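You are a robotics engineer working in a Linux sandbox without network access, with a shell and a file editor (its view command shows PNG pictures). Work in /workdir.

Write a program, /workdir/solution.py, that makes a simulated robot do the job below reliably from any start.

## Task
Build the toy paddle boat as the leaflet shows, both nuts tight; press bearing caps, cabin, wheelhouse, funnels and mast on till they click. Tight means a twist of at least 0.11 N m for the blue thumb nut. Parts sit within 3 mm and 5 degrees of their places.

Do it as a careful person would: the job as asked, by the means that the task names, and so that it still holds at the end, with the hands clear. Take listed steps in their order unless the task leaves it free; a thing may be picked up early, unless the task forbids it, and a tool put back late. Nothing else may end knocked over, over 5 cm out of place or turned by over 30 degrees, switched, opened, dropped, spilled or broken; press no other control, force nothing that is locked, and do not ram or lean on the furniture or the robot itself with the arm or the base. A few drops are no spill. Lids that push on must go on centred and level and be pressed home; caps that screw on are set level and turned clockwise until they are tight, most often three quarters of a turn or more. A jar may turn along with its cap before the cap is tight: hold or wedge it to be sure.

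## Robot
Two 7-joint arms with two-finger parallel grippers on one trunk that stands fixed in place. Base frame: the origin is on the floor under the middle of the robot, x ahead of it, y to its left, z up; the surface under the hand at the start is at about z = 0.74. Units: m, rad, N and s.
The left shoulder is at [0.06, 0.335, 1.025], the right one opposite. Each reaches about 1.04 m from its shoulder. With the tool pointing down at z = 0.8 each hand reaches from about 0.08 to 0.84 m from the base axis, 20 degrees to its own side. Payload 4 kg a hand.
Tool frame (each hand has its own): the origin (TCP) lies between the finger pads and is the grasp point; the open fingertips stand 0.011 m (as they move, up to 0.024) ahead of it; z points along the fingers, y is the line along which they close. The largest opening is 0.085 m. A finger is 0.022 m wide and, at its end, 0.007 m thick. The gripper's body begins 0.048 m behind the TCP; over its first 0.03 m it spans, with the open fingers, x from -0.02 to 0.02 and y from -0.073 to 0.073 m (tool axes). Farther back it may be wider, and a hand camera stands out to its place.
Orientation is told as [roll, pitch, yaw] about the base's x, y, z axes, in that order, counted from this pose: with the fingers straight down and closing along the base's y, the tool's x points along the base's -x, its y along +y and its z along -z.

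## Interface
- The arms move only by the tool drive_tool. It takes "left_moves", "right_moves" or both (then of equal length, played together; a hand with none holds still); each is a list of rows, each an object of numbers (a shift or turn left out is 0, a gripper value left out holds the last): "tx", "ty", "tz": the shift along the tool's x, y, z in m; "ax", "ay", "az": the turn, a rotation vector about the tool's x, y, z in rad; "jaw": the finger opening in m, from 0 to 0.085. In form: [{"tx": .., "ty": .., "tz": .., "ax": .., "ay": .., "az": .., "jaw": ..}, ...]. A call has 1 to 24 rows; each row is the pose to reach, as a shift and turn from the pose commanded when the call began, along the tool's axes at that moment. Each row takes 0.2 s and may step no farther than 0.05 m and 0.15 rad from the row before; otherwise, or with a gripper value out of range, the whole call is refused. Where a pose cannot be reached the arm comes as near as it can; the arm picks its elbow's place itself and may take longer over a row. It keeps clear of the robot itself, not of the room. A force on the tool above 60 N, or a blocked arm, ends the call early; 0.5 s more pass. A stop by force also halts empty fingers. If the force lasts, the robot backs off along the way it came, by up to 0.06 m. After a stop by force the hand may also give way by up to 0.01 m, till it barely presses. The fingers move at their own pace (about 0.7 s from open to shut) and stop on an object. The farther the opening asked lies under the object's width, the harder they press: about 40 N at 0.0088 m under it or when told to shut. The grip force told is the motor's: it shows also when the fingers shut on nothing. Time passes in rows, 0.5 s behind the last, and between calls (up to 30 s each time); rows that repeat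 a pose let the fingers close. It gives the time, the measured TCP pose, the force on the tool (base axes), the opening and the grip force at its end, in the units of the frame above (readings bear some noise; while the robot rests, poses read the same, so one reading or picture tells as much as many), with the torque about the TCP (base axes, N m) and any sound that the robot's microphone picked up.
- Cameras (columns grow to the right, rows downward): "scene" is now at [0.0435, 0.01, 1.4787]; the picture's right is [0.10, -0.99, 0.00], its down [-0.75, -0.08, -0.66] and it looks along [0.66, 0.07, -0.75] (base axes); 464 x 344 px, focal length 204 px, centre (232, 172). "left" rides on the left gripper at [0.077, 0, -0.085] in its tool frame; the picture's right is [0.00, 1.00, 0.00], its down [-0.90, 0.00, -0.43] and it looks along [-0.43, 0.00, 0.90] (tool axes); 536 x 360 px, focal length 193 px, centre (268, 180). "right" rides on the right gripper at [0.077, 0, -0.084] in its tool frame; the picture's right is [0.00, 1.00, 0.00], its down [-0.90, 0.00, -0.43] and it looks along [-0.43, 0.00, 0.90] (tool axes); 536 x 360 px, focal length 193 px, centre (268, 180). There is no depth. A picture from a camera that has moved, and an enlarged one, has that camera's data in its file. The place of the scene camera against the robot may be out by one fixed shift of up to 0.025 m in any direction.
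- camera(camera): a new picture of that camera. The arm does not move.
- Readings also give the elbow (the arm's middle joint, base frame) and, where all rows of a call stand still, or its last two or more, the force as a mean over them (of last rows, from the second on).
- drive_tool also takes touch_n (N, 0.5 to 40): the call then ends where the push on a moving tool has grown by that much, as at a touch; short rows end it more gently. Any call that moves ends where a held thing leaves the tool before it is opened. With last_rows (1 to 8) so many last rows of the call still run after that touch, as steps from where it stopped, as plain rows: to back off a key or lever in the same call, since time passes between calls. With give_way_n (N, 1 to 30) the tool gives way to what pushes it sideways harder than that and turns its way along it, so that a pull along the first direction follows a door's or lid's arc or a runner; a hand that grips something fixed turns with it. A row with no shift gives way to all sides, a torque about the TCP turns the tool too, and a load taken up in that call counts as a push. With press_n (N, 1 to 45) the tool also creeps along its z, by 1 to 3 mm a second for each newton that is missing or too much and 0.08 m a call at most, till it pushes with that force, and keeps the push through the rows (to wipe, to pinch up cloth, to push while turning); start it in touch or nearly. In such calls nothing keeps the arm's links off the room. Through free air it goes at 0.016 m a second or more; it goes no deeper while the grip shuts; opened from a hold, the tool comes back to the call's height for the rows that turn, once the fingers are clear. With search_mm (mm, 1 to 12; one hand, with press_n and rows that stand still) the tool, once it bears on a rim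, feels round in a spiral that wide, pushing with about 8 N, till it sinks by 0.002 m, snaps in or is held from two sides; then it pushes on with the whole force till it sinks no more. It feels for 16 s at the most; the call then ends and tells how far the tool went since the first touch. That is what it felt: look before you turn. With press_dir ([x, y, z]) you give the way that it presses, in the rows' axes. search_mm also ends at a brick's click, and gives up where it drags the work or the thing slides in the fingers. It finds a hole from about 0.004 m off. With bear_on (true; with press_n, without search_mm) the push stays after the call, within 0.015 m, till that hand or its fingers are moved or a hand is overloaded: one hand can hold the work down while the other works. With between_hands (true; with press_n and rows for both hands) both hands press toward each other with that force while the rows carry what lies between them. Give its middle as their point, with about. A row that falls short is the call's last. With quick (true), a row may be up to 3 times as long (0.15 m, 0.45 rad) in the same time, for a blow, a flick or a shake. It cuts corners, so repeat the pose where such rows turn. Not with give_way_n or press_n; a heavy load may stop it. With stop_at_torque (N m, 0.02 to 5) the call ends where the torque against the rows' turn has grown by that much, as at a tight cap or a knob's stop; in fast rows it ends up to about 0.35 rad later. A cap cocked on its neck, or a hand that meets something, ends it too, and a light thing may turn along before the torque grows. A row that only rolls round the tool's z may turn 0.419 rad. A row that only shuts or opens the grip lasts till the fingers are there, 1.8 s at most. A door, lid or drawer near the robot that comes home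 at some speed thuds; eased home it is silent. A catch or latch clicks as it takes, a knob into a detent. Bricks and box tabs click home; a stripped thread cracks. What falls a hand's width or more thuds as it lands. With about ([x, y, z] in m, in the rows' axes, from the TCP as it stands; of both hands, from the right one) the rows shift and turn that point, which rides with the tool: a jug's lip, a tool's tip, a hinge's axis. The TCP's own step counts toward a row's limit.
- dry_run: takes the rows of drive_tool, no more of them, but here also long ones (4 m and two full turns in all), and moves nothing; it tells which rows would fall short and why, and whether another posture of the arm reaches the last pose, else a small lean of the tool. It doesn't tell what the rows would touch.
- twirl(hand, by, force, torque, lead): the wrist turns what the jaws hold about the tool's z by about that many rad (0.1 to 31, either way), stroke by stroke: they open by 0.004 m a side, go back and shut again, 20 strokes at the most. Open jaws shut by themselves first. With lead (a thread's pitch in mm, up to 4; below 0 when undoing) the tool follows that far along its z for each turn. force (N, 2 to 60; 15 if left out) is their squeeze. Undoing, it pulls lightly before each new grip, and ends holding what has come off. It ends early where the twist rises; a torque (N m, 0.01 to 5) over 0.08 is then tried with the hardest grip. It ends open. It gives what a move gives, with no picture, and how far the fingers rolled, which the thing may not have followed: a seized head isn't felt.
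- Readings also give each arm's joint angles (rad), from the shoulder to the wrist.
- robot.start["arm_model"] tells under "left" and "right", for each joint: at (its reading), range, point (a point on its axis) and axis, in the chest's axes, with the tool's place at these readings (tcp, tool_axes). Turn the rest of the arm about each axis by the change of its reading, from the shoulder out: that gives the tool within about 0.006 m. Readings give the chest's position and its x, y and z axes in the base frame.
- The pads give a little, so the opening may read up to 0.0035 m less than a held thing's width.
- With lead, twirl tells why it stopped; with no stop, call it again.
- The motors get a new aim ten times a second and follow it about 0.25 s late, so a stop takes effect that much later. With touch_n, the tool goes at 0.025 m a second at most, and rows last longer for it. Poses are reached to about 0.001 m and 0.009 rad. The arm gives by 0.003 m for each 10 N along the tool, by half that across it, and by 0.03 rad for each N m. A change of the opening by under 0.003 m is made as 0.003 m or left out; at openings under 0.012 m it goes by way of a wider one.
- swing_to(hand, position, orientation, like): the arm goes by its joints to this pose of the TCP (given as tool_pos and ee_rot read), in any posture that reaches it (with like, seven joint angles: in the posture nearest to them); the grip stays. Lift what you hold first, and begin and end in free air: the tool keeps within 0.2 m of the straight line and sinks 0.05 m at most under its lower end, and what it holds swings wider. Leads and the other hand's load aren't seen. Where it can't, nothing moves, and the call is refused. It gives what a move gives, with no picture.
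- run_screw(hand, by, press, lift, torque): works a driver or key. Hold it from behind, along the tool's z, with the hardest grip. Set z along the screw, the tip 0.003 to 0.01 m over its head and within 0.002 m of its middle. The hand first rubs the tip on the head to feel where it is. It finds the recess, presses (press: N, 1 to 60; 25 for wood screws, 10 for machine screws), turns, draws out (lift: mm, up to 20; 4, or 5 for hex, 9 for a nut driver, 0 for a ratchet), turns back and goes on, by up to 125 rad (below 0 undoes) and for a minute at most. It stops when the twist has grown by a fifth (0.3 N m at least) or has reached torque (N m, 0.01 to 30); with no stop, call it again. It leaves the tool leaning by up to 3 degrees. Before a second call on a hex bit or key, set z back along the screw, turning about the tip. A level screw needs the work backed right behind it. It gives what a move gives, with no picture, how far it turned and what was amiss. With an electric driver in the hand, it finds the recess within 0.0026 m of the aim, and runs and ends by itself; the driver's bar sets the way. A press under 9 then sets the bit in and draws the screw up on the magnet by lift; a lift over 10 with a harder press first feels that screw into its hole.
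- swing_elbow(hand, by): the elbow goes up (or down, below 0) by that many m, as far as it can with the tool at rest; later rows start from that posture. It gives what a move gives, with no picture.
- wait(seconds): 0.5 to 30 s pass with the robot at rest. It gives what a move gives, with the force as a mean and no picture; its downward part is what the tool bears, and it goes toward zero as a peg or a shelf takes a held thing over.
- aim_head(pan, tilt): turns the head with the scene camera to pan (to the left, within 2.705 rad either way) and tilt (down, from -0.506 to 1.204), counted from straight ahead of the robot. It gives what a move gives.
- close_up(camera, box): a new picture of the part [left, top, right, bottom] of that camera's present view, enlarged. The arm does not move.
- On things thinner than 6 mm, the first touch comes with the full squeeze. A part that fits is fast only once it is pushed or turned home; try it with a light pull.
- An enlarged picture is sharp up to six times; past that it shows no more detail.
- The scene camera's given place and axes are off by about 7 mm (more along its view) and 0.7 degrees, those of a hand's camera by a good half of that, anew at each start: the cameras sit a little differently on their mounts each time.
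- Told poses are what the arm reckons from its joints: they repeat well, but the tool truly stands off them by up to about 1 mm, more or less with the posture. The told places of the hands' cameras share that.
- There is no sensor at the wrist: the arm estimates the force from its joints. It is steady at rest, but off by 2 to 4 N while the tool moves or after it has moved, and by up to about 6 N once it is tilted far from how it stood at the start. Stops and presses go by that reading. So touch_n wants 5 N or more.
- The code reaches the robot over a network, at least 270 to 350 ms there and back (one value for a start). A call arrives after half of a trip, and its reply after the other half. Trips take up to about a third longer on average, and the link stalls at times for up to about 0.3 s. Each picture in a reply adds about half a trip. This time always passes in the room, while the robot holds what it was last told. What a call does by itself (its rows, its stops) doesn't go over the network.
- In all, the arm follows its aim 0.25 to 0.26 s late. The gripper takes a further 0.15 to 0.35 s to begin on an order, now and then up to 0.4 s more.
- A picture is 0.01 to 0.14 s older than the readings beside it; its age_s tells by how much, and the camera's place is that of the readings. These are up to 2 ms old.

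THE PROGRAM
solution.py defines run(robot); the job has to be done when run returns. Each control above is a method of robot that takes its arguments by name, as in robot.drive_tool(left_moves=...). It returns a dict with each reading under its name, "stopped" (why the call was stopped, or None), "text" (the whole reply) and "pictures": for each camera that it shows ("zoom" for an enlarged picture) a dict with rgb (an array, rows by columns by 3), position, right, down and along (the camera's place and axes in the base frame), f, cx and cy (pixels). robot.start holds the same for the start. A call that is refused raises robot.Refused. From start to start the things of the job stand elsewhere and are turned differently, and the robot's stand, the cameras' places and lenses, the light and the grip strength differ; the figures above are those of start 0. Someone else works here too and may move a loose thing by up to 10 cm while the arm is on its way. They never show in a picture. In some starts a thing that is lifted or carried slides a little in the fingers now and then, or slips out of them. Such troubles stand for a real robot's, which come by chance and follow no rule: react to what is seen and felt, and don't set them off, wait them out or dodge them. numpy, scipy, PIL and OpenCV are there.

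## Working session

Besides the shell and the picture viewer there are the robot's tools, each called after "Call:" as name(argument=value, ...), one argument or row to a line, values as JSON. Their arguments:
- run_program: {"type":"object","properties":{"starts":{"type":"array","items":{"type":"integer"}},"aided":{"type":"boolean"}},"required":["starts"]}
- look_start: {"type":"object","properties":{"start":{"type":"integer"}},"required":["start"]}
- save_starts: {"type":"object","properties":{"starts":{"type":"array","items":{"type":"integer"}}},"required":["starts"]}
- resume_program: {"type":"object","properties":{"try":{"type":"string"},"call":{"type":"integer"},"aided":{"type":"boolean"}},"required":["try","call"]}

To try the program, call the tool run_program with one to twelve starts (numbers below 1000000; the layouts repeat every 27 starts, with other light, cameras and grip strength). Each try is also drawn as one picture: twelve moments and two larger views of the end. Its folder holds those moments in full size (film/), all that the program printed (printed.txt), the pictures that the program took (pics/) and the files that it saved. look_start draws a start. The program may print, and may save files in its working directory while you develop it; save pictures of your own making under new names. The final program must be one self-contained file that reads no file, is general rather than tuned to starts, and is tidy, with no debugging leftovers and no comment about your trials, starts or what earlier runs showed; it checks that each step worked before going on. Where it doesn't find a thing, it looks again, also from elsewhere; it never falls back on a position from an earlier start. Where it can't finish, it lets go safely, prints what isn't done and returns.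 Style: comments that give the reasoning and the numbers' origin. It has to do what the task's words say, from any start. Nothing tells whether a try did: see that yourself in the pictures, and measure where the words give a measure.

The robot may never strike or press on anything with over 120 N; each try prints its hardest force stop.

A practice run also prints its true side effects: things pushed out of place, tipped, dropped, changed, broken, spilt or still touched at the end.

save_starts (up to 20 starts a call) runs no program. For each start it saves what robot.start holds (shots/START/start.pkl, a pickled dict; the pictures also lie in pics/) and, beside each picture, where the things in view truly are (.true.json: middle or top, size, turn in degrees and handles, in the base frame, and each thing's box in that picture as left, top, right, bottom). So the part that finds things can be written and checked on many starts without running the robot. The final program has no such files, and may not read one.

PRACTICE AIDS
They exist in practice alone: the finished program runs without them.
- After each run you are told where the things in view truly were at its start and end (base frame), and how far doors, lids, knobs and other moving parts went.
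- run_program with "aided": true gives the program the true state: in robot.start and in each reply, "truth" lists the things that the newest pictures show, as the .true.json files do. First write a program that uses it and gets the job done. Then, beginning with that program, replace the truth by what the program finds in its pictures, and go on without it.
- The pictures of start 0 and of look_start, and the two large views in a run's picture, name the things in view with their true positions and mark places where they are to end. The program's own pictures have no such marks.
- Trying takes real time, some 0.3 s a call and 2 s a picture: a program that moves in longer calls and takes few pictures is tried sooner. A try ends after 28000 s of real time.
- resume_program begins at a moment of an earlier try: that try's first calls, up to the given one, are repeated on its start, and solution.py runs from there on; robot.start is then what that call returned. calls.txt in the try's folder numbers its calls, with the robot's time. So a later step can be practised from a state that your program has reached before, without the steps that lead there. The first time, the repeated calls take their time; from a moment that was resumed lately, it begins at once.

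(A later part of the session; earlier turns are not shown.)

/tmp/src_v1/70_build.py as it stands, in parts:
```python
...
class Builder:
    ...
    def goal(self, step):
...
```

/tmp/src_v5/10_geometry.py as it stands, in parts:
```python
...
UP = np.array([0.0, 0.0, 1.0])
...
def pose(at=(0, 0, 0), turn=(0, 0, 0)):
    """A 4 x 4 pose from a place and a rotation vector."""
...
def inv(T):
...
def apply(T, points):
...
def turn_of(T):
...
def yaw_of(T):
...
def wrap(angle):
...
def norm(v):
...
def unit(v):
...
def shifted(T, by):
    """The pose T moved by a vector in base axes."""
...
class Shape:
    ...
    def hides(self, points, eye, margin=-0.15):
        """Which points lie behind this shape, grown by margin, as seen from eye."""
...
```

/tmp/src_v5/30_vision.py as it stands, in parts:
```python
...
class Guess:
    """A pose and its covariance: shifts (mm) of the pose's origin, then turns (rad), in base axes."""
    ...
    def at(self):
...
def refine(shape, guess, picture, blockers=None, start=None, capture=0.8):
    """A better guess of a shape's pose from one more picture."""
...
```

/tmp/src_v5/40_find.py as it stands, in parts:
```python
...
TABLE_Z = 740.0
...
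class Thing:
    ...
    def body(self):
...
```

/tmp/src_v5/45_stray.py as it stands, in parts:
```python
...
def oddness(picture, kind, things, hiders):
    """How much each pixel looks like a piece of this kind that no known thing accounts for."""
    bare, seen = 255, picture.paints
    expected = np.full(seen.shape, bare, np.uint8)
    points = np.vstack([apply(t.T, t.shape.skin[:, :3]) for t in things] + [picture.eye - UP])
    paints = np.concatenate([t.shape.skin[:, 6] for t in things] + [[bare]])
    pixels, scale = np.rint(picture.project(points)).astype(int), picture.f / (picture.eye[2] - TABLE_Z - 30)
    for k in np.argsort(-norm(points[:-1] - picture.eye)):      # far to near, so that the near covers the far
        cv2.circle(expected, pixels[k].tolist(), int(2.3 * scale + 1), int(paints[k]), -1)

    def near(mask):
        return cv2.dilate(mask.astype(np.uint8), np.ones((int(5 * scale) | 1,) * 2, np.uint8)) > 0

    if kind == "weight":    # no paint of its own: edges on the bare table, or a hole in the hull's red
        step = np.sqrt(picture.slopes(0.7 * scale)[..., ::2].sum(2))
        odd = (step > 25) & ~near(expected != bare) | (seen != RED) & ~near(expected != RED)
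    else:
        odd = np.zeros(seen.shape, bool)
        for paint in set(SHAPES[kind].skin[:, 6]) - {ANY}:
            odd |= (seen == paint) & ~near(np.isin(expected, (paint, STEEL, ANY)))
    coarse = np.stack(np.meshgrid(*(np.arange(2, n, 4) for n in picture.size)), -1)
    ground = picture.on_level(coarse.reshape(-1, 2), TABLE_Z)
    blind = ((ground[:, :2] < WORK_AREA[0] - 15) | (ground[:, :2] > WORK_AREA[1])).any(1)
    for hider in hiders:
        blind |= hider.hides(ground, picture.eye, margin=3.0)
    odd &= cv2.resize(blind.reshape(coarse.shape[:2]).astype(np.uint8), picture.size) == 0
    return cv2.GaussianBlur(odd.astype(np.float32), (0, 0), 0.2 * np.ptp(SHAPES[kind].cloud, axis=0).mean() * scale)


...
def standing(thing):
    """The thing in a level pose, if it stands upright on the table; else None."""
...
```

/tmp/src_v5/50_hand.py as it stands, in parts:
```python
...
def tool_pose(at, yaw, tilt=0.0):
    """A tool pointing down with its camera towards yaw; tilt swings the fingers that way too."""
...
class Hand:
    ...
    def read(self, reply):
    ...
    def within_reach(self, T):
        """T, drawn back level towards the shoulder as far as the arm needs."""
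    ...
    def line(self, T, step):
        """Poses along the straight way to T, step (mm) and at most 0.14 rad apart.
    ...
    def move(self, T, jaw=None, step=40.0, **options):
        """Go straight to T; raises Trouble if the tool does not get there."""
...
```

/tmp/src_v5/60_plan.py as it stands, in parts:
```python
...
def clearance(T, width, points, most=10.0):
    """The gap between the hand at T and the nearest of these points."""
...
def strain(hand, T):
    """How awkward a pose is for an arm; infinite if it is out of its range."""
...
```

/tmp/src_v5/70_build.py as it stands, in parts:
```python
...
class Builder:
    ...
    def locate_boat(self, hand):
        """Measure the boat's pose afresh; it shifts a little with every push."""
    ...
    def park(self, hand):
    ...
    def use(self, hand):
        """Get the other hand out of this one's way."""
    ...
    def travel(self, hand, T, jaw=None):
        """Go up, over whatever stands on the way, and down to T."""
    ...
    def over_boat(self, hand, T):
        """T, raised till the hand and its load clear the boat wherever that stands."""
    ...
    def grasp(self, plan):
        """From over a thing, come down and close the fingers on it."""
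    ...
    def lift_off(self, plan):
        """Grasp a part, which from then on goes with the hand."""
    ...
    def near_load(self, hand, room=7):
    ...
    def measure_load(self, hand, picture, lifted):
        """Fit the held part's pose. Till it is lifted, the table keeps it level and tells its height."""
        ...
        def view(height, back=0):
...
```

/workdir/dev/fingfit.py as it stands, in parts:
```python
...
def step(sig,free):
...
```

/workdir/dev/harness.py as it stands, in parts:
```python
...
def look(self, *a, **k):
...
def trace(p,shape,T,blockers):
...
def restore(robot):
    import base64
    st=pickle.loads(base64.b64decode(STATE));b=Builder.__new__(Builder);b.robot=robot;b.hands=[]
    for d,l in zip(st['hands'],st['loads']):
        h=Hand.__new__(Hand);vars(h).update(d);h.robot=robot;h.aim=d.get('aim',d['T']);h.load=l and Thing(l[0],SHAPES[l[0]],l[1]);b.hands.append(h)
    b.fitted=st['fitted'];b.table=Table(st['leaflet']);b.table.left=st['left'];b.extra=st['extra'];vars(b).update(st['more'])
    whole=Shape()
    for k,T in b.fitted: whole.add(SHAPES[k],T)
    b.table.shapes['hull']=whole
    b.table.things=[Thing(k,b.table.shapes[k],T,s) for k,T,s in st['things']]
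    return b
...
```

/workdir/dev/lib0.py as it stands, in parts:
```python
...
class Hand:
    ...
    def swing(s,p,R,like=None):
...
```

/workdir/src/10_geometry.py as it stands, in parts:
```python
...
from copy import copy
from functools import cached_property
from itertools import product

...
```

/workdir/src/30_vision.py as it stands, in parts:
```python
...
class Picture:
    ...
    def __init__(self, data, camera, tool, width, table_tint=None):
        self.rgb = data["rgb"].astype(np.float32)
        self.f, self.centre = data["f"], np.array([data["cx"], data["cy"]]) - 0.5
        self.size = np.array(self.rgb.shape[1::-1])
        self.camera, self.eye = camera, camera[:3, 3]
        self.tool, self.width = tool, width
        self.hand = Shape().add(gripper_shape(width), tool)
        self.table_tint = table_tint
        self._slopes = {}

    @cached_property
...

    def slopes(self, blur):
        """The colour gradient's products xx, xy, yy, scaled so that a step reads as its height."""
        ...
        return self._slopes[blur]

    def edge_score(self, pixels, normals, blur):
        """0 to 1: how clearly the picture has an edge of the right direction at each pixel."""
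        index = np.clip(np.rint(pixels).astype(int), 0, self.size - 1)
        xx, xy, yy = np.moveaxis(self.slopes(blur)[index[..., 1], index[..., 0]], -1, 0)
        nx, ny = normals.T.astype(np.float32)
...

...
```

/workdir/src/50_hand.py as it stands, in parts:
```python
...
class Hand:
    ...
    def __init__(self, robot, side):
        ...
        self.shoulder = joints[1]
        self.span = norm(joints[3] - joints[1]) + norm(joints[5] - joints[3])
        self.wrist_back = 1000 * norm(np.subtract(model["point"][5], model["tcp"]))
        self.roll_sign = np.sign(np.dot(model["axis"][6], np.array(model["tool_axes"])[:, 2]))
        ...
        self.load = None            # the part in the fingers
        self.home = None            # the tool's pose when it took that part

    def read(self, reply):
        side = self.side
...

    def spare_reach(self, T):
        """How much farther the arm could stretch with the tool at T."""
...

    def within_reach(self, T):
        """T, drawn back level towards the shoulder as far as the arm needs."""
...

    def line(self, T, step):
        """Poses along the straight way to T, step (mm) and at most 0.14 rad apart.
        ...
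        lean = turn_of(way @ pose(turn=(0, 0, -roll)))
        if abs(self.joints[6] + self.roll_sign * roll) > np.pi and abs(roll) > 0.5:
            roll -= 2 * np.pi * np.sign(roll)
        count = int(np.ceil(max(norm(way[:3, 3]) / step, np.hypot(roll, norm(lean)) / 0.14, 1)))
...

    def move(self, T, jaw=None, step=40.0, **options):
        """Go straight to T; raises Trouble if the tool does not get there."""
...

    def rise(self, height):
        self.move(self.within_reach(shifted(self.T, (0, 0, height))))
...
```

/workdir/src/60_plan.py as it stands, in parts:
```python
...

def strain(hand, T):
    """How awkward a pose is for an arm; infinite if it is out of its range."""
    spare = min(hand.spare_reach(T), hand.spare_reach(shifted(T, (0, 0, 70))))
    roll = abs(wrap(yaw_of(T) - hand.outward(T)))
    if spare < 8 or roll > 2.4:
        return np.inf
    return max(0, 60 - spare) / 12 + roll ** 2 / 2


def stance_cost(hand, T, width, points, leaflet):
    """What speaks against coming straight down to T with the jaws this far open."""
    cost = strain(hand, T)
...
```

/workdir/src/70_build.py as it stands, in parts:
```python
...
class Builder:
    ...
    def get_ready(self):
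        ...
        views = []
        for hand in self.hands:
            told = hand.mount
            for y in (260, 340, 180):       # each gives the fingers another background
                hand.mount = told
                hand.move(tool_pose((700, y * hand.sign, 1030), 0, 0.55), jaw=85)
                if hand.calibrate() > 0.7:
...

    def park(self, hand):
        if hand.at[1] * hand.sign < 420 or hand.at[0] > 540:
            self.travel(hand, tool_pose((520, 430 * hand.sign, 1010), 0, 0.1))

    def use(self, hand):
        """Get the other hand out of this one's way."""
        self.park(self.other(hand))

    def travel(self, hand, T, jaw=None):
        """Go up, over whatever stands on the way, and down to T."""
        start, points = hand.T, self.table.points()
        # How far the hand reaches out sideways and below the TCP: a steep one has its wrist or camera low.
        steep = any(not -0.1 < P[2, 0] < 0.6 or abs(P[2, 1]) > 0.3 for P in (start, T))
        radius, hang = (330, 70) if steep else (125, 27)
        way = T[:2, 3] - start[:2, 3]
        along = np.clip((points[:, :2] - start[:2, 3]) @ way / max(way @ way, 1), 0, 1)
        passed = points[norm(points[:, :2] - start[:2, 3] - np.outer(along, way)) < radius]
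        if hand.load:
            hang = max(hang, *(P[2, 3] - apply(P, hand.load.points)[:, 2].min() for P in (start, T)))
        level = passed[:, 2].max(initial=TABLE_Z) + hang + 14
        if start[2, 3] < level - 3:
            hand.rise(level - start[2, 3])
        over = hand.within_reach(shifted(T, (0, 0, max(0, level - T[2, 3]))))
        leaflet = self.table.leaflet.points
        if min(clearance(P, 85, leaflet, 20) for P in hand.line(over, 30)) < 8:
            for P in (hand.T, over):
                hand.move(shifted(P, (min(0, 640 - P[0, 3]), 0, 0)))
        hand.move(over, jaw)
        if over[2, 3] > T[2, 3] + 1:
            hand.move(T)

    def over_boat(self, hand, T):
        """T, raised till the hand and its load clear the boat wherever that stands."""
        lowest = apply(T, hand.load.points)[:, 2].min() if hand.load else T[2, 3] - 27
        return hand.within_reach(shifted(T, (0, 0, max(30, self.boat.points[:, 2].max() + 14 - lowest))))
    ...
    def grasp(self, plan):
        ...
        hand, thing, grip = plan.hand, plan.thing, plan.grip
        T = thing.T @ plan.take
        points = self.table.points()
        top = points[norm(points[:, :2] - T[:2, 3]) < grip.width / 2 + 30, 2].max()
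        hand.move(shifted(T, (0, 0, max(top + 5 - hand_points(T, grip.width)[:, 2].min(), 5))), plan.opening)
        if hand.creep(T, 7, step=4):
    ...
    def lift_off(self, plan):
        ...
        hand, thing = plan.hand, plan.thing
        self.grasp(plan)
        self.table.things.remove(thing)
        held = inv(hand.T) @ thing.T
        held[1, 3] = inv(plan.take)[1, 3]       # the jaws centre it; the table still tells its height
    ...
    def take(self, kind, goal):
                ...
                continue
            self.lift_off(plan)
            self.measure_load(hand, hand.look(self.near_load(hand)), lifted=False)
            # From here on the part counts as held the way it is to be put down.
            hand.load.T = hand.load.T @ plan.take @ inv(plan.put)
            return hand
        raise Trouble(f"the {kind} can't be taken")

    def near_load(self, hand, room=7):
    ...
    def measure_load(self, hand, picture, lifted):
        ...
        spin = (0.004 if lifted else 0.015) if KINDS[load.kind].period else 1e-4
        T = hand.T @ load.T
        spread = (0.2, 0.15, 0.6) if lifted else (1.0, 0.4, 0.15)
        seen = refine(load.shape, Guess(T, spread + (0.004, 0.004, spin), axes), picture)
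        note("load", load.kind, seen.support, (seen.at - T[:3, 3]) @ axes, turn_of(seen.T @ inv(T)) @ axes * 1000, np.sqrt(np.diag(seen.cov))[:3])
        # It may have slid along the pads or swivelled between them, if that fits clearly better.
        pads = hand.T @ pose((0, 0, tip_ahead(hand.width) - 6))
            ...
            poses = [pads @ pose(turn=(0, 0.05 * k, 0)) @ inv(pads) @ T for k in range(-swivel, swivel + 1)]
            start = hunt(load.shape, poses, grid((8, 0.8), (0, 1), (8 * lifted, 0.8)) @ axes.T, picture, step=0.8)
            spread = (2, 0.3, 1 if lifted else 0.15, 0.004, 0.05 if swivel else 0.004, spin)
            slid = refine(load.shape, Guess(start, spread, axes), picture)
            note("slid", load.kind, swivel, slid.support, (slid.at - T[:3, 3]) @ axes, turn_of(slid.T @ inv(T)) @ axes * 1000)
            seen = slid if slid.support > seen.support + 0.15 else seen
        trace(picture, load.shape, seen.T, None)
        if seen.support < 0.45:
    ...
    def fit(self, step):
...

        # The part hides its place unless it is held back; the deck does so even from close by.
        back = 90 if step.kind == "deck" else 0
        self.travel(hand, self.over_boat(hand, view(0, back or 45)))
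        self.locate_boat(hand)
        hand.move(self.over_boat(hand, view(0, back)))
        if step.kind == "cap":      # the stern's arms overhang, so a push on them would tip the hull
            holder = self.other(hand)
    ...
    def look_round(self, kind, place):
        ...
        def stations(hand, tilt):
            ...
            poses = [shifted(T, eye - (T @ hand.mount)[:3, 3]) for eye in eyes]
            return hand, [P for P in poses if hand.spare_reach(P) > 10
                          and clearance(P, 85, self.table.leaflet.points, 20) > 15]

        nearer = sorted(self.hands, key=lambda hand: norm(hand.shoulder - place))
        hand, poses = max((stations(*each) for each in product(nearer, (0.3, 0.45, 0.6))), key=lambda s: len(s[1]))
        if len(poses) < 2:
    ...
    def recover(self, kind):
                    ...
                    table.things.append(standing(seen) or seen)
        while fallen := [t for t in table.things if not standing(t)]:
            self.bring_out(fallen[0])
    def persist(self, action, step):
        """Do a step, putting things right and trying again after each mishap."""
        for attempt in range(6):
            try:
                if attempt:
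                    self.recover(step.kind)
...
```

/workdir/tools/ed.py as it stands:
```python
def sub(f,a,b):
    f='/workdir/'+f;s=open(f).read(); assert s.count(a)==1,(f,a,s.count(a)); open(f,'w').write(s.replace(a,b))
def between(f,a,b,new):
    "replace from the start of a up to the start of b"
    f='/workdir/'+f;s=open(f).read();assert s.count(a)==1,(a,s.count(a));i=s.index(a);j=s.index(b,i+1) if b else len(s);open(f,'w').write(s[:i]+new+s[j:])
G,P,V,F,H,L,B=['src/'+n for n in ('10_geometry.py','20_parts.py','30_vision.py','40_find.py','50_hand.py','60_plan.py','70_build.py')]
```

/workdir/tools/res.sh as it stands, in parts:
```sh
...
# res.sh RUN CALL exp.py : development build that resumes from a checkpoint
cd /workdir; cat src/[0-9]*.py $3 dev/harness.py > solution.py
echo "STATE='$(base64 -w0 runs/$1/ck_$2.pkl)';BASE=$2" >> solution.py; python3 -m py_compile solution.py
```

View /workdir/view/a.png

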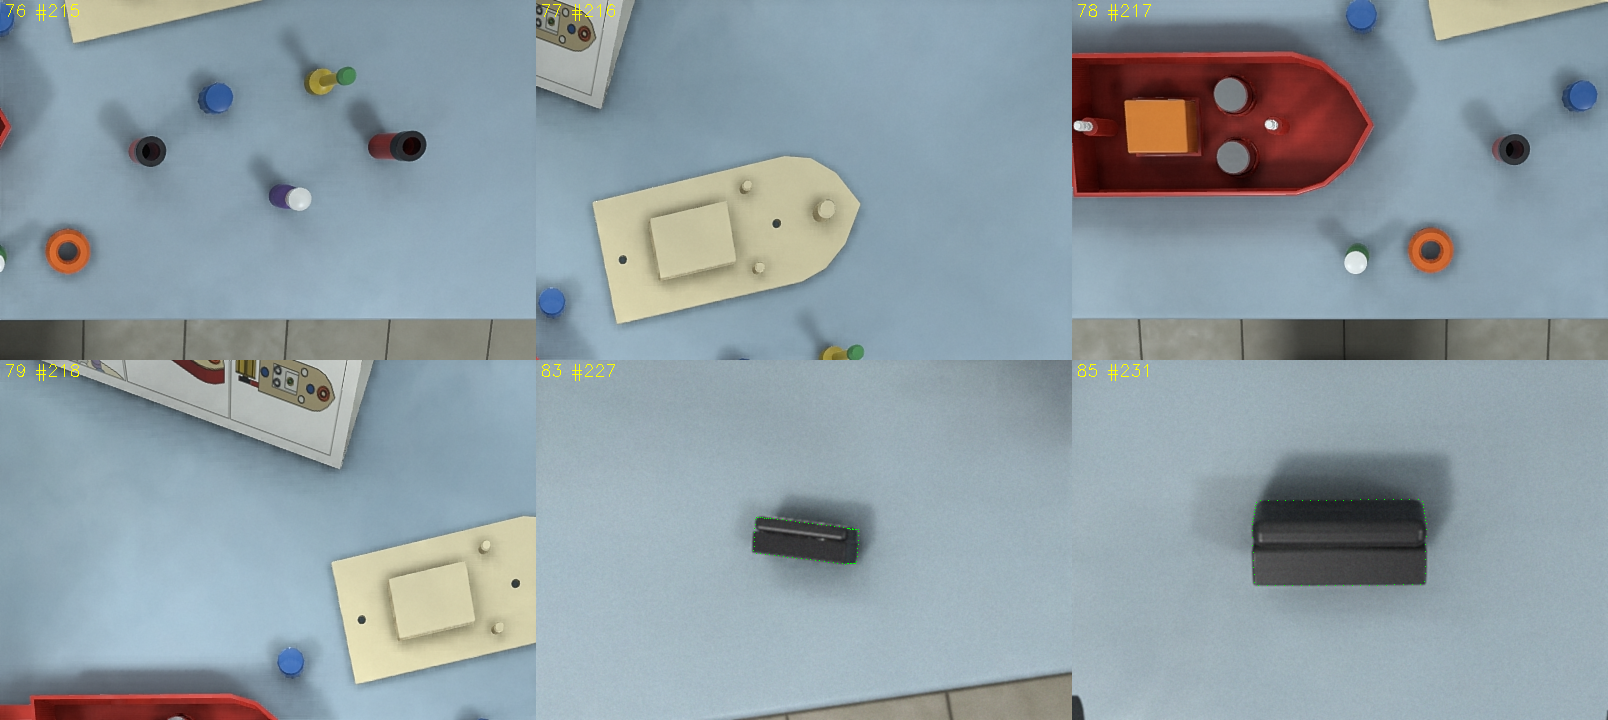

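```bash
cd /workdir && cat dev/tstray.py dev/tres.py dev/tcap.py dev/tplan.py; grep -c '^\* sight' runs/*/log.txt | grep -v ':0'
```

```text
exec(open('/workdir/dev/off.py').read())
import os
def note(*a):
    if os.environ.get('V'): print(*[round(float(x),2) if isinstance(x,(float,np.floating)) else x for x in a])
def table_of(st):
    t=Table(st['leaflet']);whole=Shape()
    for k,T in st['fitted']: whole.add(SHAPES[k],T)
    t.shapes['hull']=whole;t.left=st['left'];t.things=[Thing(k,t.shapes[k],T,s) for k,T,s in st['things']];return t
ims=[];only=os.environ.get('K','').split(',')
for run in sys.argv[2:]:
    P=pics(run);groups={};found=[]
    for i,p in enumerate(P):
        if p.info.get('role',[0])[0]=='close': groups.setdefault((p.info['role'][1],tuple(p.info['at'].round())),[]).append(p)
    for (kind,at),ps in groups.items():
        if only!=[''] and kind not in only: continue
        t0=time.time();table=table_of(ps[0].info['state']);table.things+=found;place=np.array([at[0]+8,at[1]-8,760.])
        wide=P[P.index(ps[0])-2];wide.paints
        for p in ps: p.table_tint=wide.table_tint
        heats=[(p,oddness(p,kind,table.things,[p.hand,table.leaflet.body])) for p in ps]
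        mid=odd_middle(heats,place)
        views=[(p,table.blockers(p,mid,table.things)) for p in ps]
        s=sight(kind,mid,views)
        if s.score>0.2: found.append(s)
        print(run,kind,'mid',mid-np.array(at),'score %.2f'%s.score,'ev %.0f'%evidence(s.shape,s.T,views),'tilt %.0f'%np.degrees(np.arccos(s.T[2,2])),apply(s.T,s.shape.middle)-at,'low %.1f'%(s.points[:,2].min()-740),'%.0fs'%(time.time()-t0),flush=True)
        im=cv2.resize(draw(ps[1],[(s.shape,s.T)],1)[:,60:476],None,fx=.8,fy=.8,interpolation=cv2.INTER_AREA);cv2.putText(im,f'{run[-2:]} {kind} {s.score:.2f}',(4,14),0,.5,(255,255,0));ims.append(im)
show(ims,6,sys.argv[1])
exec(open('/workdir/dev/off.py').read())
def note(*a):pass
class R: pass
r=R();r.start=pickle.load(open('/workdir/shots/0/start.pkl','rb'))
hands=[Hand(r,'left'),Hand(r,'right')];rng=np.random.default_rng(int(sys.argv[1]))
for kind in sys.argv[2:] or PINCHES:
  for rep in range(3):
    o,oth=truths(SURVEYS[rng.integers(len(SURVEYS))]);tb=Table(flat(930,50,740,0))
    order=[s.kind for s in STEPS];keep=order[order.index(kind)+1:]+['hull']
    tb.things=[Thing(k,SHAPES[k],T) for k,T in o if k in keep];sh=SHAPES[kind]
    tree=cKDTree(tb.points()[:,:2])
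    while True:
        R0=flat(yaw=rng.uniform(0,7))@[pose(turn=(np.pi/2,0,0)),pose(turn=(0,np.pi/2,0)),pose(turn=(np.pi,0,0))][rep]
        if kind=='wheel': R0=flat(yaw=rng.uniform(0,7))@pose(turn=(1.0,0,0))@pose(turn=(0,rng.uniform(0,7),0))
        if kind=='deck': R0=flat(yaw=rng.uniform(0,7))@pose(turn=(.1,.1,0))
        T=shifted(R0,(rng.uniform(560,820),rng.uniform(-300,400),740-apply(R0,sh.cloud)[:,2].min()))
        if tree.query(apply(T,sh.cloud)[:,:2])[0].min()>1: break
    t=Thing(kind,sh,T);out='%-13s %d (%d,%d) gap %d:'%(kind,rep,*t.at[:2],tree.query(t.points[:,:2])[0].min());t0=time.time()
    for k in range(5):
        if standing(t): out+=' UP';break
        tb.things.append(t);p,T=next(plan_rescues(hands,t,tb),(None,None));tb.things.remove(t)
        if not p: out+=' NONE';break
        A,Bb=t.T@p.take,T@p.take
        out+=' [%s%.0f ax%d %.2f/%.1f>%.2f/%.1f (%d,%d)]'%(p.hand.side[0],p.cost,p.grip.axis,np.arcsin(A[2,0]),wrap(yaw_of(A)-p.hand.outward(A)),np.arcsin(Bb[2,0]),wrap(yaw_of(Bb)-p.hand.outward(Bb)),*T[:2,3]);t=Thing(kind,sh,T)
    print(out,'%.0fs'%(time.time()-t0),flush=True)
exec(open('/workdir/dev/off.py').read())
import re,os
OLD=Shape().prism(rectangle(29.5, 11.25), 0.37, 11.63, BLACK, rounded=True)
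data=[]
for run in sorted(os.listdir('/workdir/runs')):
    if run[:3]!='022':continue
    L=open(f'/workdir/runs/{run}/log.txt').read().split('\n');P=None
    for i,l in enumerate(L):
        if l.startswith('* load cap'):
            P=P or pics(run)
            k=int(re.search(r'picture (\d+)',[x for x in L[:i] if 'picture' in x][-1])[1]);p=P[k]
            tilt=np.arcsin(p.tool[2,0])
            best=None
            for ahead in (-4.5,4.5):
                T=p.tool@inv(grip_pose(GRIPS['cap'][0],np.pi/2,tilt,ahead))
                s=refine(OLD,Guess(T,(1,.4,.4,.004,.004,.015),flat(yaw=yaw_of(p.tool))[:3,:3]),p)
                if not best or s.support>best.support:best=s
            if best.support>.85:data.append((run,k,p,best.T,tilt))
pickle.dump([(r,k,p.info,T,t) for r,k,p,T,t in data],open('/tmp/caps.pkl','wb'))
print(len(data))
print([round(refine(SHAPES['cap'],Guess(T,(1,.4,.15,.004,.004,.015),flat(yaw=yaw_of(p.tool))[:3,:3]),p).support,2) for r,k,p,T,t in data])
sel=[data[i] for i in (0,2,8,len(data)-1)]
show([draw(p,[(SHAPES['cap'],T),(OLD,T,(255,0,255))],sc=1.6) for r,k,p,T,t in sel],2)
exec(open('/workdir/dev/off.py').read())
def note(*a):pass
class R: pass
r=R();r.start=pickle.load(open('/workdir/shots/0/start.pkl','rb'))
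hands=[Hand(r,'left'),Hand(r,'right')]
print([hands[0].spare_reach(pose((60+d,335,810),(np.pi,0,0))) for d in (660,700,730)])
for run in SURVEYS:
    o,oth=truths(run);P=pics(run)
    tb=Table(flat(930,50,740,0));tb.things=[Thing(k,SHAPES[k],T) for k,T in o]
    b=Builder.__new__(Builder);b.hands=hands;b.table=tb;b.fitted=[('hull',np.eye(4))]
    t=time.time();berth=plan_berth(hands,b.boat,tb)
    p=plan_move(hands,b.boat,berth,tb)
    print(run,b.boat.at[:2],round(yaw_of(b.boat.T),2),stud_reach(hands,b.boat.T),'->',berth[:2,3],round(yaw_of(berth),2),stud_reach(hands,berth),p and (p.hand.side,round(p.cost,1)),round(time.time()-t,1))
    if stud_reach(hands,b.boat.T).min()<35:b.boat.T=berth
    out=[]
    for st in STEPS:
        pl=[plan_move(hands,t,b.boat.T@b.place_of(st),tb) for t in tb.of_kind(st.kind)]
        p=min(filter(None,pl),key=lambda p:p.cost,default=None)
        out.append('%s:%s'%(st.kind[:5],'-' if not pl else 'NONE' if not p else '%s%.0f/%.1f'%(p.hand.side[0],p.cost,norm(p.take[:2,2]))))
        if pl: tb.things.remove(p.thing if p else tb.of_kind(st.kind)[0])
        b.fitted.append((st.kind,b.place_of(st)));b.boat.shape=Shape().add(b.boat.shape).add(SHAPES[st.kind],b.place_of(st))
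    print('    ',' '.join(out),round(time.time()-t,1))
runs/025_start81/log.txt:48
runs/025_start84/log.txt:7
runs/025_start85/log.txt:9
runs/025_start87/log.txt:8
runs/025_start88/log.txt:44
runs/025_start95/log.txt:38
runs/025_start96/log.txt:7
```

```bash
cd /workdir && cat > /tmp/e1.py <<'EOF'
exec(open('/workdir/tools/ed.py').read())
S='src/45_stray.py'
sub(G,"from functools import cached_property\n","from functools import cached_property, lru_cache\n")
sub(V,"""        self.table_tint = table_tint
        self._slopes = {}
""","""        self.table_tint = table_tint
""")
between(V,"    def slopes(self, blur):","    def edge_score",'''    @lru_cache(maxsize=32)
    def slopes(self, blur):
        """The colour gradient's products xx, xy, yy, scaled so that a step reads as its height."""
        soft = cv2.GaussianBlur(self.rgb, (0, 0), blur)
        gx, gy = (cv2.Sobel(soft, -1, *d, scale=blur * 2.5 / 8) for d in ((1, 0), (0, 1)))
        return np.dstack([(gx * gx).sum(2), (gx * gy).sum(2), (gy * gy).sum(2)])

''')
sub(V,"self.slopes(blur)[index[..., 1], index[..., 0]]","self.slopes(round(max(blur, 0.8), 1))[index[..., 1], index[..., 0]]")
sub(S,"picture.slopes(0.7 * scale)","picture.slopes(max(0.7 * scale, 0.8))")

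# --- the arm's posture
sub(H,"""        self.span = norm(joints[3] - joints[1]) + norm(joints[5] - joints[3])
""","""        self.upper_arm, self.forearm = norm(joints[3] - joints[1]), norm(joints[5] - joints[3])
""")
sub(H,"""        self.home = None            # the tool's pose when it took that part
""","""        self.home = None            # the tool's pose when it took that part
        self.tried = []             # poses for taking and putting that the present step has used
""")
between(H,"    def spare_reach(self, T):","    def within_reach",'''    def to_wrist(self, T):
        return T[:3, 3] - self.wrist_back * T[:3, 2] - self.shoulder

    def spare_reach(self, T):
        """How much farther the arm could stretch with the tool at T."""
        return self.upper_arm + self.forearm - norm(self.to_wrist(T))

    def wrist_angles(self, T):
        """Twist, bend and roll of the last three joints, to some 0.3 rad, with the tool at T and the elbow up."""
        way = self.to_wrist(T)
        cosine = (way @ way + self.forearm ** 2 - self.upper_arm ** 2) / (2 * norm(way) * self.forearm)
        pitch = np.arccos(way[2] / norm(way)) + np.arccos(np.clip(cosine, -1, 1))
        out = unit(way * (1, 1, 0))
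        along, over = np.sin(pitch) * out + np.cos(pitch) * UP, np.cos(pitch) * out - np.sin(pitch) * UP
        R = np.array([over, (-out[1], out[0], 0), along]) @ T[:3, :3]
        return np.arctan2(R[1, 2], R[0, 2]), np.arccos(np.clip(R[2, 2], -1, 1)), np.arctan2(-R[2, 1], R[2, 0])

    def manages(self, T):
        """Whether T keeps the joints off their stops and the wrist off its straight pose, where it turns over."""
        twist, bend, roll = self.wrist_angles(T)
        return 0 < self.spare_reach(T) < 400 and abs(twist) < 1.7 and 0.2 < bend < 1.95 and abs(roll) < 2.7

''')
sub(H,"""        if abs(self.joints[6] + self.roll_sign * roll) > np.pi and abs(roll) > 0.5:
""","""        if abs(self.roll_sign * self.joints[6] + roll - self.wrist_angles(T)[2]) > np.pi and abs(roll) > 0.5:
""")
between(L,"def strain(hand, T):","def stance_cost",'''def strain(hand, T):
    """How awkward a pose is for an arm; infinite if it is out of its range."""
    spare = min(hand.spare_reach(T), hand.spare_reach(shifted(T, (0, 0, 70))))
    if spare < 8 or not hand.manages(T):
        return np.inf
    # What may have caused a mishap is not worth trying in just the same way.
    repeats = sum(norm(P[:3, 3] - T[:3, 3]) < 15 and norm(turn_of(inv(P) @ T)) < 0.4 for P in hand.tried)
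    return max(0, 60 - spare) / 12 + hand.wrist_angles(T)[2] ** 2 / 2 + 4 * repeats


''')
between(B,"    def park(self, hand):","    def use(self, hand):",'''    def park(self, hand):
        T = tool_pose((520, 430 * hand.sign, 1010), 0, 0.1)
        if hand.joints[5] < 0:      # the wrist has turned over; only a swing by the joints brings it back
            hand.move(shifted(hand.T, (min(0, 560 - hand.at[0]), 0, max(0, T[2, 3] - hand.at[2]))))
            hand.swing(T)
        elif hand.at[1] * hand.sign < 420 or hand.at[0] > 540:
            self.travel(hand, T)

''')
between(B,"    def travel(self, hand, T, jaw=None):","    def over_boat",'''    def travel(self, hand, T, jaw=None):
        """Go up, over whatever stands on the way, and down to T."""
        points, leaflet = self.table.points(), self.table.leaflet.points
        for detour in (False, True):
            # The detour leads upright past the near side, clear of the leaflet and easy on the wrist.
            ends = [hand.T, T]
            ends[1:1] = [tool_pose((min(P[0, 3], 640), *P[1:3, 3]), yaw_of(P)) for P in ends] * detour
            # How far the hand reaches out sideways and below the TCP: a steep one has its wrist or camera low.
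            steep = any(not -0.1 < P[2, 0] < 0.6 or abs(P[2, 1]) > 0.3 for P in ends)
            radius, hang = (330, 70) if steep else (125, 27)
            if hand.load:
                hang = max(hang, *(P[2, 3] - apply(P, hand.load.points)[:, 2].min() for P in ends))
            way = np.vstack([np.linspace(a[:2, 3], b[:2, 3], 20) for a, b in zip(ends, ends[1:])])
            level = points[cKDTree(way).query(points[:, :2])[0] < radius, 2].max(initial=TABLE_Z) + hang + 14
            stops = [hand.within_reach(shifted(P, (0, 0, max(0, level - P[2, 3])))) for P in ends]
            if detour or all(hand.manages(P) and clearance(P, 85, leaflet, 20) > 8
                             for P in hand.line(stops[-1], 30, stops[0])):
                break
        if hand.at[2] < level - 3:
            hand.move(stops[0])
        for P in stops[1:]:
            hand.move(P, jaw)
        if stops[-1][2, 3] > T[2, 3] + 1:
            hand.move(T)

''')
between(H,"    def line(self, T, step):","    def move(self",'''    def line(self, T, step, start=None):
        """Poses along the straight way to T, step (mm) and at most 0.14 rad apart.

        The wrist rolls whichever way round keeps its last joint off the stop.
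        """
        start = self.aim if start is None else start
        way = inv(start) @ T
        quat = Rotation.from_matrix(way[:3, :3]).as_quat()
        roll = wrap(2 * np.arctan2(quat[2], quat[3]))
        lean = turn_of(way @ pose(turn=(0, 0, -roll)))
        if abs(self.roll_sign * self.joints[6] + roll - self.wrist_angles(T)[2]) > np.pi and abs(roll) > 0.5:
            roll -= 2 * np.pi * np.sign(roll)
        count = int(np.ceil(max(norm(way[:3, 3]) / step, np.hypot(roll, norm(lean)) / 0.14, 1)))
        return [start @ pose(way[:3, 3] * s, lean * s) @ pose(turn=(0, 0, roll * s))
                for s in np.arange(1, count + 1) / count]

''')
sub(H,"""    def rise(self, height):""",'''    def swing(self, T):
        """Go to T by the joints, into the plain posture with the elbow up."""
        angles = Rotation.from_matrix(T[:3, :3] @ np.diag([-1, 1, -1])).as_euler("xyz")
        self.read(self.robot.swing_to(hand=self.side, position=(T[:3, 3] / 1000).tolist(),
                                      orientation=angles.tolist(), like=[0, 0.4, 0, 1.5, 0, 1.1, 0]))

    def rise(self, height):''')
sub(B,"""        self.grasp(plan)
        self.table.things.remove(thing)
""","""        self.grasp(plan)
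        self.table.things.remove(thing)
""")
sub(B,"""        T = thing.T @ plan.take
        points = self.table.points()
""","""        T = thing.T @ plan.take
        hand.tried.append(T)
        points = self.table.points()
""")
sub(B,"""            self.lift_off(plan)
            self.measure_load(hand, hand.look(self.near_load(hand)), lifted=False)
""","""            self.lift_off(plan)
            hand.tried.append(goal() @ plan.put)
            load, eye = apply(hand.T, hand.load.points), (hand.T @ hand.mount)[:3, 3]
            if np.any([t.body.hides(load[::5], eye) for t in self.table.things], 0).mean() > 0.3:
                hand.move(self.over_boat(hand, hand.T))     # a neighbour hides it down here
            self.measure_load(hand, hand.look(self.near_load(hand)), lifted=False)
""")
sub(B,"""        T = hand.T @ load.T
        spread = (0.2, 0.15, 0.6) if lifted else (1.0, 0.4, 0.15)
        seen = refine(load.shape, Guess(T, spread + (0.004, 0.004, spin), axes), picture)
""","""        T = hand.T @ load.T
        blockers = self.table.blockers(picture, T[:3, 3], self.table.things)
        spread = (0.2, 0.15, 0.6) if lifted else (1.0, 0.4, 0.15)
        seen = refine(load.shape, Guess(T, spread + (0.004, 0.004, spin), axes), picture, blockers)
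""")
sub(B,"@ axes.T, picture, step=0.8)","@ axes.T, picture, blockers, 0.8)")
sub(B,"Guess(start, spread, axes), picture)","Guess(start, spread, axes), picture, blockers)")
sub(B,"trace(picture, load.shape, seen.T, None)","trace(picture, load.shape, seen.T, blockers)")
sub(B,"""        for attempt in range(6):
            try:
                if attempt:""","""        for hand in self.hands:
            hand.tried = []
        for attempt in range(6):
            try:
                if attempt:""")
sub(B,"""        # The part hides its place unless it is held back; the deck does so even from close by.
        back = 90 if step.kind == "deck" else 0
        self.travel(hand, self.over_boat(hand, view(0, back or 45)))
        self.locate_boat(hand)
        hand.move(self.over_boat(hand, view(0, back)))
""","""        back = 90 if step.kind == "deck" else 0     # the deck hides the hull unless it is held back
        self.travel(hand, self.over_boat(hand, view(0, back)))
        self.locate_boat(hand)
        hand.move(self.over_boat(hand, view(0, back)))
""")
sub(B,"""            return hand, [P for P in poses if hand.spare_reach(P) > 10
                          and clearance(P, 85, self.table.leaflet.points, 20) > 15]
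""","""            return hand, [P for P in poses if hand.spare_reach(P) > 10 and hand.manages(P)
                          and clearance(P, 85, self.table.leaflet.points, 20) > 15]
""")
sub(B,"product(nearer, (0.3, 0.45, 0.6))","product(nearer, (0.3, 0.15, 0.45, 0.6))")
sub(B,"while fallen := [t for t in table.things if not standing(t)]:","while fallen := [t for t in table.things if t.kind != \"hull\" and not standing(t)]:")
sub('dev/harness.py',"h.aim=d.get('aim',d['T']);","h.aim=d.get('aim',d['T']);h.tried=[];h.upper_arm=d.get('upper_arm',420.9);h.forearm=d.get('forearm',314.4);")
EOF
python3 /tmp/e1.py && OMP_NUM_THREADS=1 python3 dev/tplan.py && OMP_NUM_THREADS=1 python3 dev/tres.py 1
```

```text
[np.float64(67.99242460581104), np.float64(28.3745582645696), np.float64(-1.3659473794672294)]
011_start0 [735.58  60.57] -1.29 [ 50.5  -45.68] -> [655.58  30.57] -1.29 [116.14  38.32] ('left', np.float64(3.6)) 1.3
     weigh:l5/0.1 weigh:l3/0.0 float:l4/0.0 wheel:l4/0.0 cap:l4/0.0 cap:l4/0.0 deck:r7/0.4 nut:r4/0.1 nut:l7/0.3 purpl:l6/0.3 green:r6/0.0 ring:r4/0.1 cabin:l5/0.3 wheel:l5/0.3 funne:r6/0.4 funne:- mast:- 14.7
012_start1 [698.81  41.88] -1.99 [20.74 16.29] -> [668.81  21.88] -1.54 [81.76 39.31] ('left', np.float64(4.3)) 2.1
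     weigh:l5/0.1 weigh:l3/0.0 float:l4/0.0 wheel:l6/0.0 cap:l5/0.0 cap:l4/0.0 deck:r5/0.3 nut:r4/0.1 nut:r7/0.3 purpl:r8/0.3 green:r6/0.0 ring:r4/0.1 cabin:l6/0.4 wheel:l5/0.1 funne:r6/0.4 funne:r7/0.3 mast:- 16.0
012_start11 [685.94  32.28] -2.02 [26.86 32.79] -> [645.94  32.28] -2.02 [64.32 67.26] ('right', np.float64(4.7)) 0.3
     weigh:l4/0.1 weigh:l3/0.0 float:l4/0.0 wheel:l7/0.0 cap:l7/0.1 cap:l7/0.4 deck:r7/0.4 nut:r3/0.0 nut:r6/0.4 purpl:r6/0.1 green:r5/0.0 ring:r2/0.0 cabin:l9/0.4 wheel:l6/0.4 funne:r5/0.3 funne:- mast:- 10.5
012_start13 [715.65  54.7 ] -1.69 [ 34.69 -12.18] -> [655.65  24.7 ] -1.84 [68.84 58.43] ('left', np.float64(4.3)) 0.3
     weigh:l4/0.1 weigh:l3/0.0 float:l4/0.0 wheel:l6/0.0 cap:l6/0.1 cap:l4/0.0 deck:r6/0.3 nut:r3/0.1 nut:r6/0.3 purpl:r7/0.3 green:r5/0.0 ring:r3/0.0 cabin:l5/0.3 wheel:l6/0.3 funne:r5/0.3 funne:- mast:- 10.6
012_start16 [673.88  46.44] -1.83 [59.59 31.87] -> [653.88  26.44] -1.83 [71.99 58.86] ('left', np.float64(4.4)) 0.3
     weigh:l4/0.1 weigh:l3/0.0 float:l5/0.0 wheel:l5/0.0 cap:l6/0.1 cap:l5/0.1 deck:r8/0.6 nut:r3/0.1 nut:r6/0.4 purpl:r7/0.3 green:r5/0.0 ring:r3/0.0 cabin:l5/0.3 wheel:l4/0.1 funne:r5/0.3 funne:r8/0.4 mast:- 11.1
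012_start17 [681.09  60.72] -2.06 [36.85 23.63] -> [651.09  40.72] -2.06 [59.18 59.3 ] ('left', np.float64(4.5)) 0.3
     weigh:l4/0.1 weigh:l3/0.0 float:l4/0.0 wheel:l9/0.1 cap:l7/0.1 cap:l5/0.3 deck:r8/0.4 nut:r4/0.1 nut:r5/0.4 purpl:r6/0.1 green:r6/0.0 ring:r2/0.0 cabin:l8/0.4 wheel:l4/0.1 funne:r5/0.4 funne:- mast:- 9.8
012_start2 [663.81  38.2 ] -1.8 [69.62 43.65] -> [653.81  28.2 ] -1.8 [75.73 57.14] ('left', np.float64(4.3)) 0.3
     weigh:l4/0.1 weigh:l3/0.0 float:l5/0.0 wheel:l5/0.0 cap:l6/0.1 cap:l4/0.0 deck:r7/0.4 nut:r4/0.1 nut:r6/0.4 purpl:r7/0.3 green:r6/0.1 ring:r3/0.0 cabin:l5/0.3 wheel:l11/0.6 funne:r5/0.4 funne:l8/0.6 mast:- 12.2
012_start4 [735.7  51.5] -1.95 [ -8.5  -21.22] -> [645.7  61.5] -2.1 [66.69 53.79] ('right', np.float64(6.4)) 0.5
     weigh:l3/0.0 weigh:l3/0.0 float:l4/0.0 wheel:l5/0.0 cap:l7/0.1 cap:l4/0.0 deck:r9/0.4 nut:r3/0.1 nut:r5/0.4 purpl:r6/0.1 green:r6/0.1 ring:r2/0.0 cabin:l6/0.4 wheel:l4/0.1 funne:r6/0.4 funne:- mast:- 10.9
012_start5 [711.48  63.5 ] -1.1 [ 87.53 -32.91] -> [621.48  63.5 ] -1.55 [138.64  59.41] ('left', np.float64(3.3)) 1.3
     weigh:l3/0.0 weigh:l3/0.0 float:l4/0.0 wheel:l4/0.0 cap:l4/0.0 cap:l5/0.1 deck:r5/0.3 nut:r4/0.1 nut:r6/0.3 purpl:r7/0.3 green:r4/0.0 ring:r3/0.0 cabin:l6/0.3 wheel:l8/0.6 funne:r5/0.3 funne:r7/0.3 mast:- 13.8
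012_start7 [747.83  32.77] -1.43 [ 20.03 -39.26] -> [687.83   2.77] -1.13 [86.73 16.52] ('left', np.float64(4.6)) 1.8
     weigh:r7/0.3 weigh:l5/0.1 float:l4/0.0 wheel:l3/0.0 cap:l4/0.0 cap:l4/0.0 deck:r5/0.3 nut:l4/0.3 nut:l3/0.0 purpl:l6/0.3 green:r7/0.3 ring:r6/0.3 cabin:l6/0.3 wheel:l7/0.4 funne:r6/0.3 funne:- mast:- 18.6
012_start9 [699.72  36.1 ] -1.36 [71.8  -0.43] -> [639.72  26.1 ] -1.36 [124.1   56.67] ('left', np.float64(3.2)) 0.3
     weigh:l4/0.1 weigh:l3/0.0 float:l3/0.0 wheel:l9/0.1 cap:l4/0.0 cap:l8/0.4 deck:r5/0.3 nut:r4/0.1 nut:r5/0.3 purpl:r7/0.3 green:r5/0.0 ring:r3/0.0 cabin:l7/0.4 wheel:l5/0.3 funne:r5/0.3 funne:- mast:- 12.1
weight        0 (597,364) gap 4: [l18 ax1 -0.45/1.9>1.12/1.2 (577,-99)] UP 3s
weight        1 (670,279) gap 33: [l17 ax1 -0.55/2.2>1.02/1.2 (577,-100)] UP 3s
weight        2 (567,227) gap 18: UP 0s
float         0 (645,251) gap 38: [l20 ax0 -0.30/-0.8>1.27/1.6 (585,220)] UP 2s
float         1 (628,225) gap 14: [l18 ax1 -0.55/-1.5>1.02/-1.8 (585,140)] UP 2s
float         2 (590,136) gap 59: UP 0s
wheel         0 (609,261) gap 76: [r14 ax0 1.02/-0.8>0.02/0.1 (589,-100)] UP 1s
wheel         1 (727,203) gap 18: [l18 ax0 -0.00/0.5>1.00/1.4 (589,0)] UP 1s
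wheel         2 (769,374) gap 2: [l21 ax0 0.00/-0.1>1.00/0.7 (589,-360)] UP 1s
cap           0 (685,326) gap 29: [l50 ax0 0.00/-0.5>-0.00/-0.8 (576,85)] [l24 ax0 -0.30/-0.8>1.27/-1.4 (578,80)] UP 3s
cap           1 (566,171) gap 36: [l18 ax1 -0.55/-1.8>1.02/1.4 (578,0)] UP 2s
cap           2 (623,237) gap 48: [l62 ax1 -0.55/1.6>1.02/0.9 (572,-280)] [r20 ax1 -0.45/-0.1>1.12/-1.0 (578,160)] UP 5s
deck          0 (620,288) gap 18: UP 0s
deck          1 (662,358) gap 64: UP 0s
deck          2 (795,-288) gap 31: UP 0s
nut           0 (819,-116) gap 107: [r53 ax1 0.60/0.3>0.60/-0.0 (590,213)] [l18 ax1 -0.30/1.0>1.27/1.5 (576,100)] UP 3s
nut           1 (757,-281) gap 25: [r19 ax1 -0.30/2.4>1.27/-1.2 (576,100)] UP 2s
nut           2 (656,33) gap 31: [l60 ax1 -0.30/-1.6>1.27/-1.4 (579,88)] [l18 ax1 -0.30/-1.4>1.27/-1.4 (576,80)] UP 16s
purple sailor 0 (717,302) gap 46: [l19 ax1 -0.45/-2.2>1.12/1.1 (579,0)] UP 2s
purple sailor 1 (716,-98) gap 50: [r22 ax1 -0.30/-1.5>1.27/-1.2 (579,100)] UP 2s
purple sailor 2 (579,374) gap 185: [l57 ax1 -0.30/-0.1>1.27/1.4 (567,-32)] [l18 ax1 -0.30/1.4>1.27/1.4 (579,-20)] UP 8s
green sailor  0 (568,-169) gap 46: [r17 ax1 -0.55/2.4>1.02/1.6 (579,0)] UP 2s
green sailor  1 (601,366) gap 160: [l18 ax1 -0.55/-2.3>1.02/1.4 (579,-20)] UP 2s
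green sailor  2 (692,-199) gap 72: [r58 ax1 -0.30/-1.5>1.27/-1.4 (567,12)] [r17 ax1 -0.30/-1.4>1.27/-1.4 (579,0)] UP 7s
ring          0 (594,-267) gap 36: [r19 ax1 -0.43/0.1>1.12/-1.4 (578,40)] UP 2s
ring          1 (609,75) gap 60: [l18 ax1 -0.55/1.6>1.02/1.4 (578,0)] UP 4s
ring          2 (808,257) gap 19: UP 0s
cabin         0 (779,357) gap 40: [l51 ax0 0.30/-0.0>0.30/-0.0 (608,-175)] [r18 ax0 -0.55/2.0>1.02/-1.6 (593,-160)] UP 1s
cabin         1 (653,-234) gap 2: NONE 0s
cabin         2 (627,-114) gap 92: [r58 ax0 -0.30/-0.9>1.27/1.3 (599,-60)] [r17 ax0 -0.30/1.3>1.27/1.3 (593,-40)] UP 3s
wheelhouse    0 (752,155) gap 17: [l55 ax0 0.30/-0.6>0.30/-0.2 (570,-8)] [r16 ax0 -0.30/-1.3>1.27/-1.4 (582,19)] UP 2s
wheelhouse    1 (568,0) gap 80: [l17 ax1 -0.30/-1.4>1.27/1.2 (582,-60)] UP 1s
wheelhouse    2 (616,-9) gap 33: [r57 ax0 -0.55/1.6>1.02/1.6 (591,-55)] [r16 ax0 -0.55/1.6>1.02/1.6 (582,-40)] UP 3s
funnel        0 (789,-78) gap 29: [r52 ax2 0.30/-0.3>0.30/-0.0 (590,-36)] [r16 ax1 -0.45/1.5>1.12/-1.4 (580,40)] UP 9s
funnel        1 (576,-234) gap 44: [r16 ax1 -0.30/-0.6>1.27/-1.4 (580,-20)] UP 3s
funnel        2 (755,-63) gap 14: [r58 ax1 -0.55/-2.3>1.02/1.6 (590,-16)] [r16 ax1 -0.45/1.5>1.12/-1.6 (580,-40)] UP 14s
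mast          0 (648,312) gap 116: [l18 ax1 -0.30/1.1>1.27/1.2 (582,-100)] UP 3s
mast          1 (581,348) gap 199: [l21 ax1 -0.43/3.0>1.12/1.2 (582,-100)] UP 2s
mast          2 (589,26) gap 92: [l57 ax1 -0.30/-1.3>1.27/1.4 (566,-16)] [l17 ax1 -0.30/1.3>1.27/1.4 (582,0)] UP 17s
```

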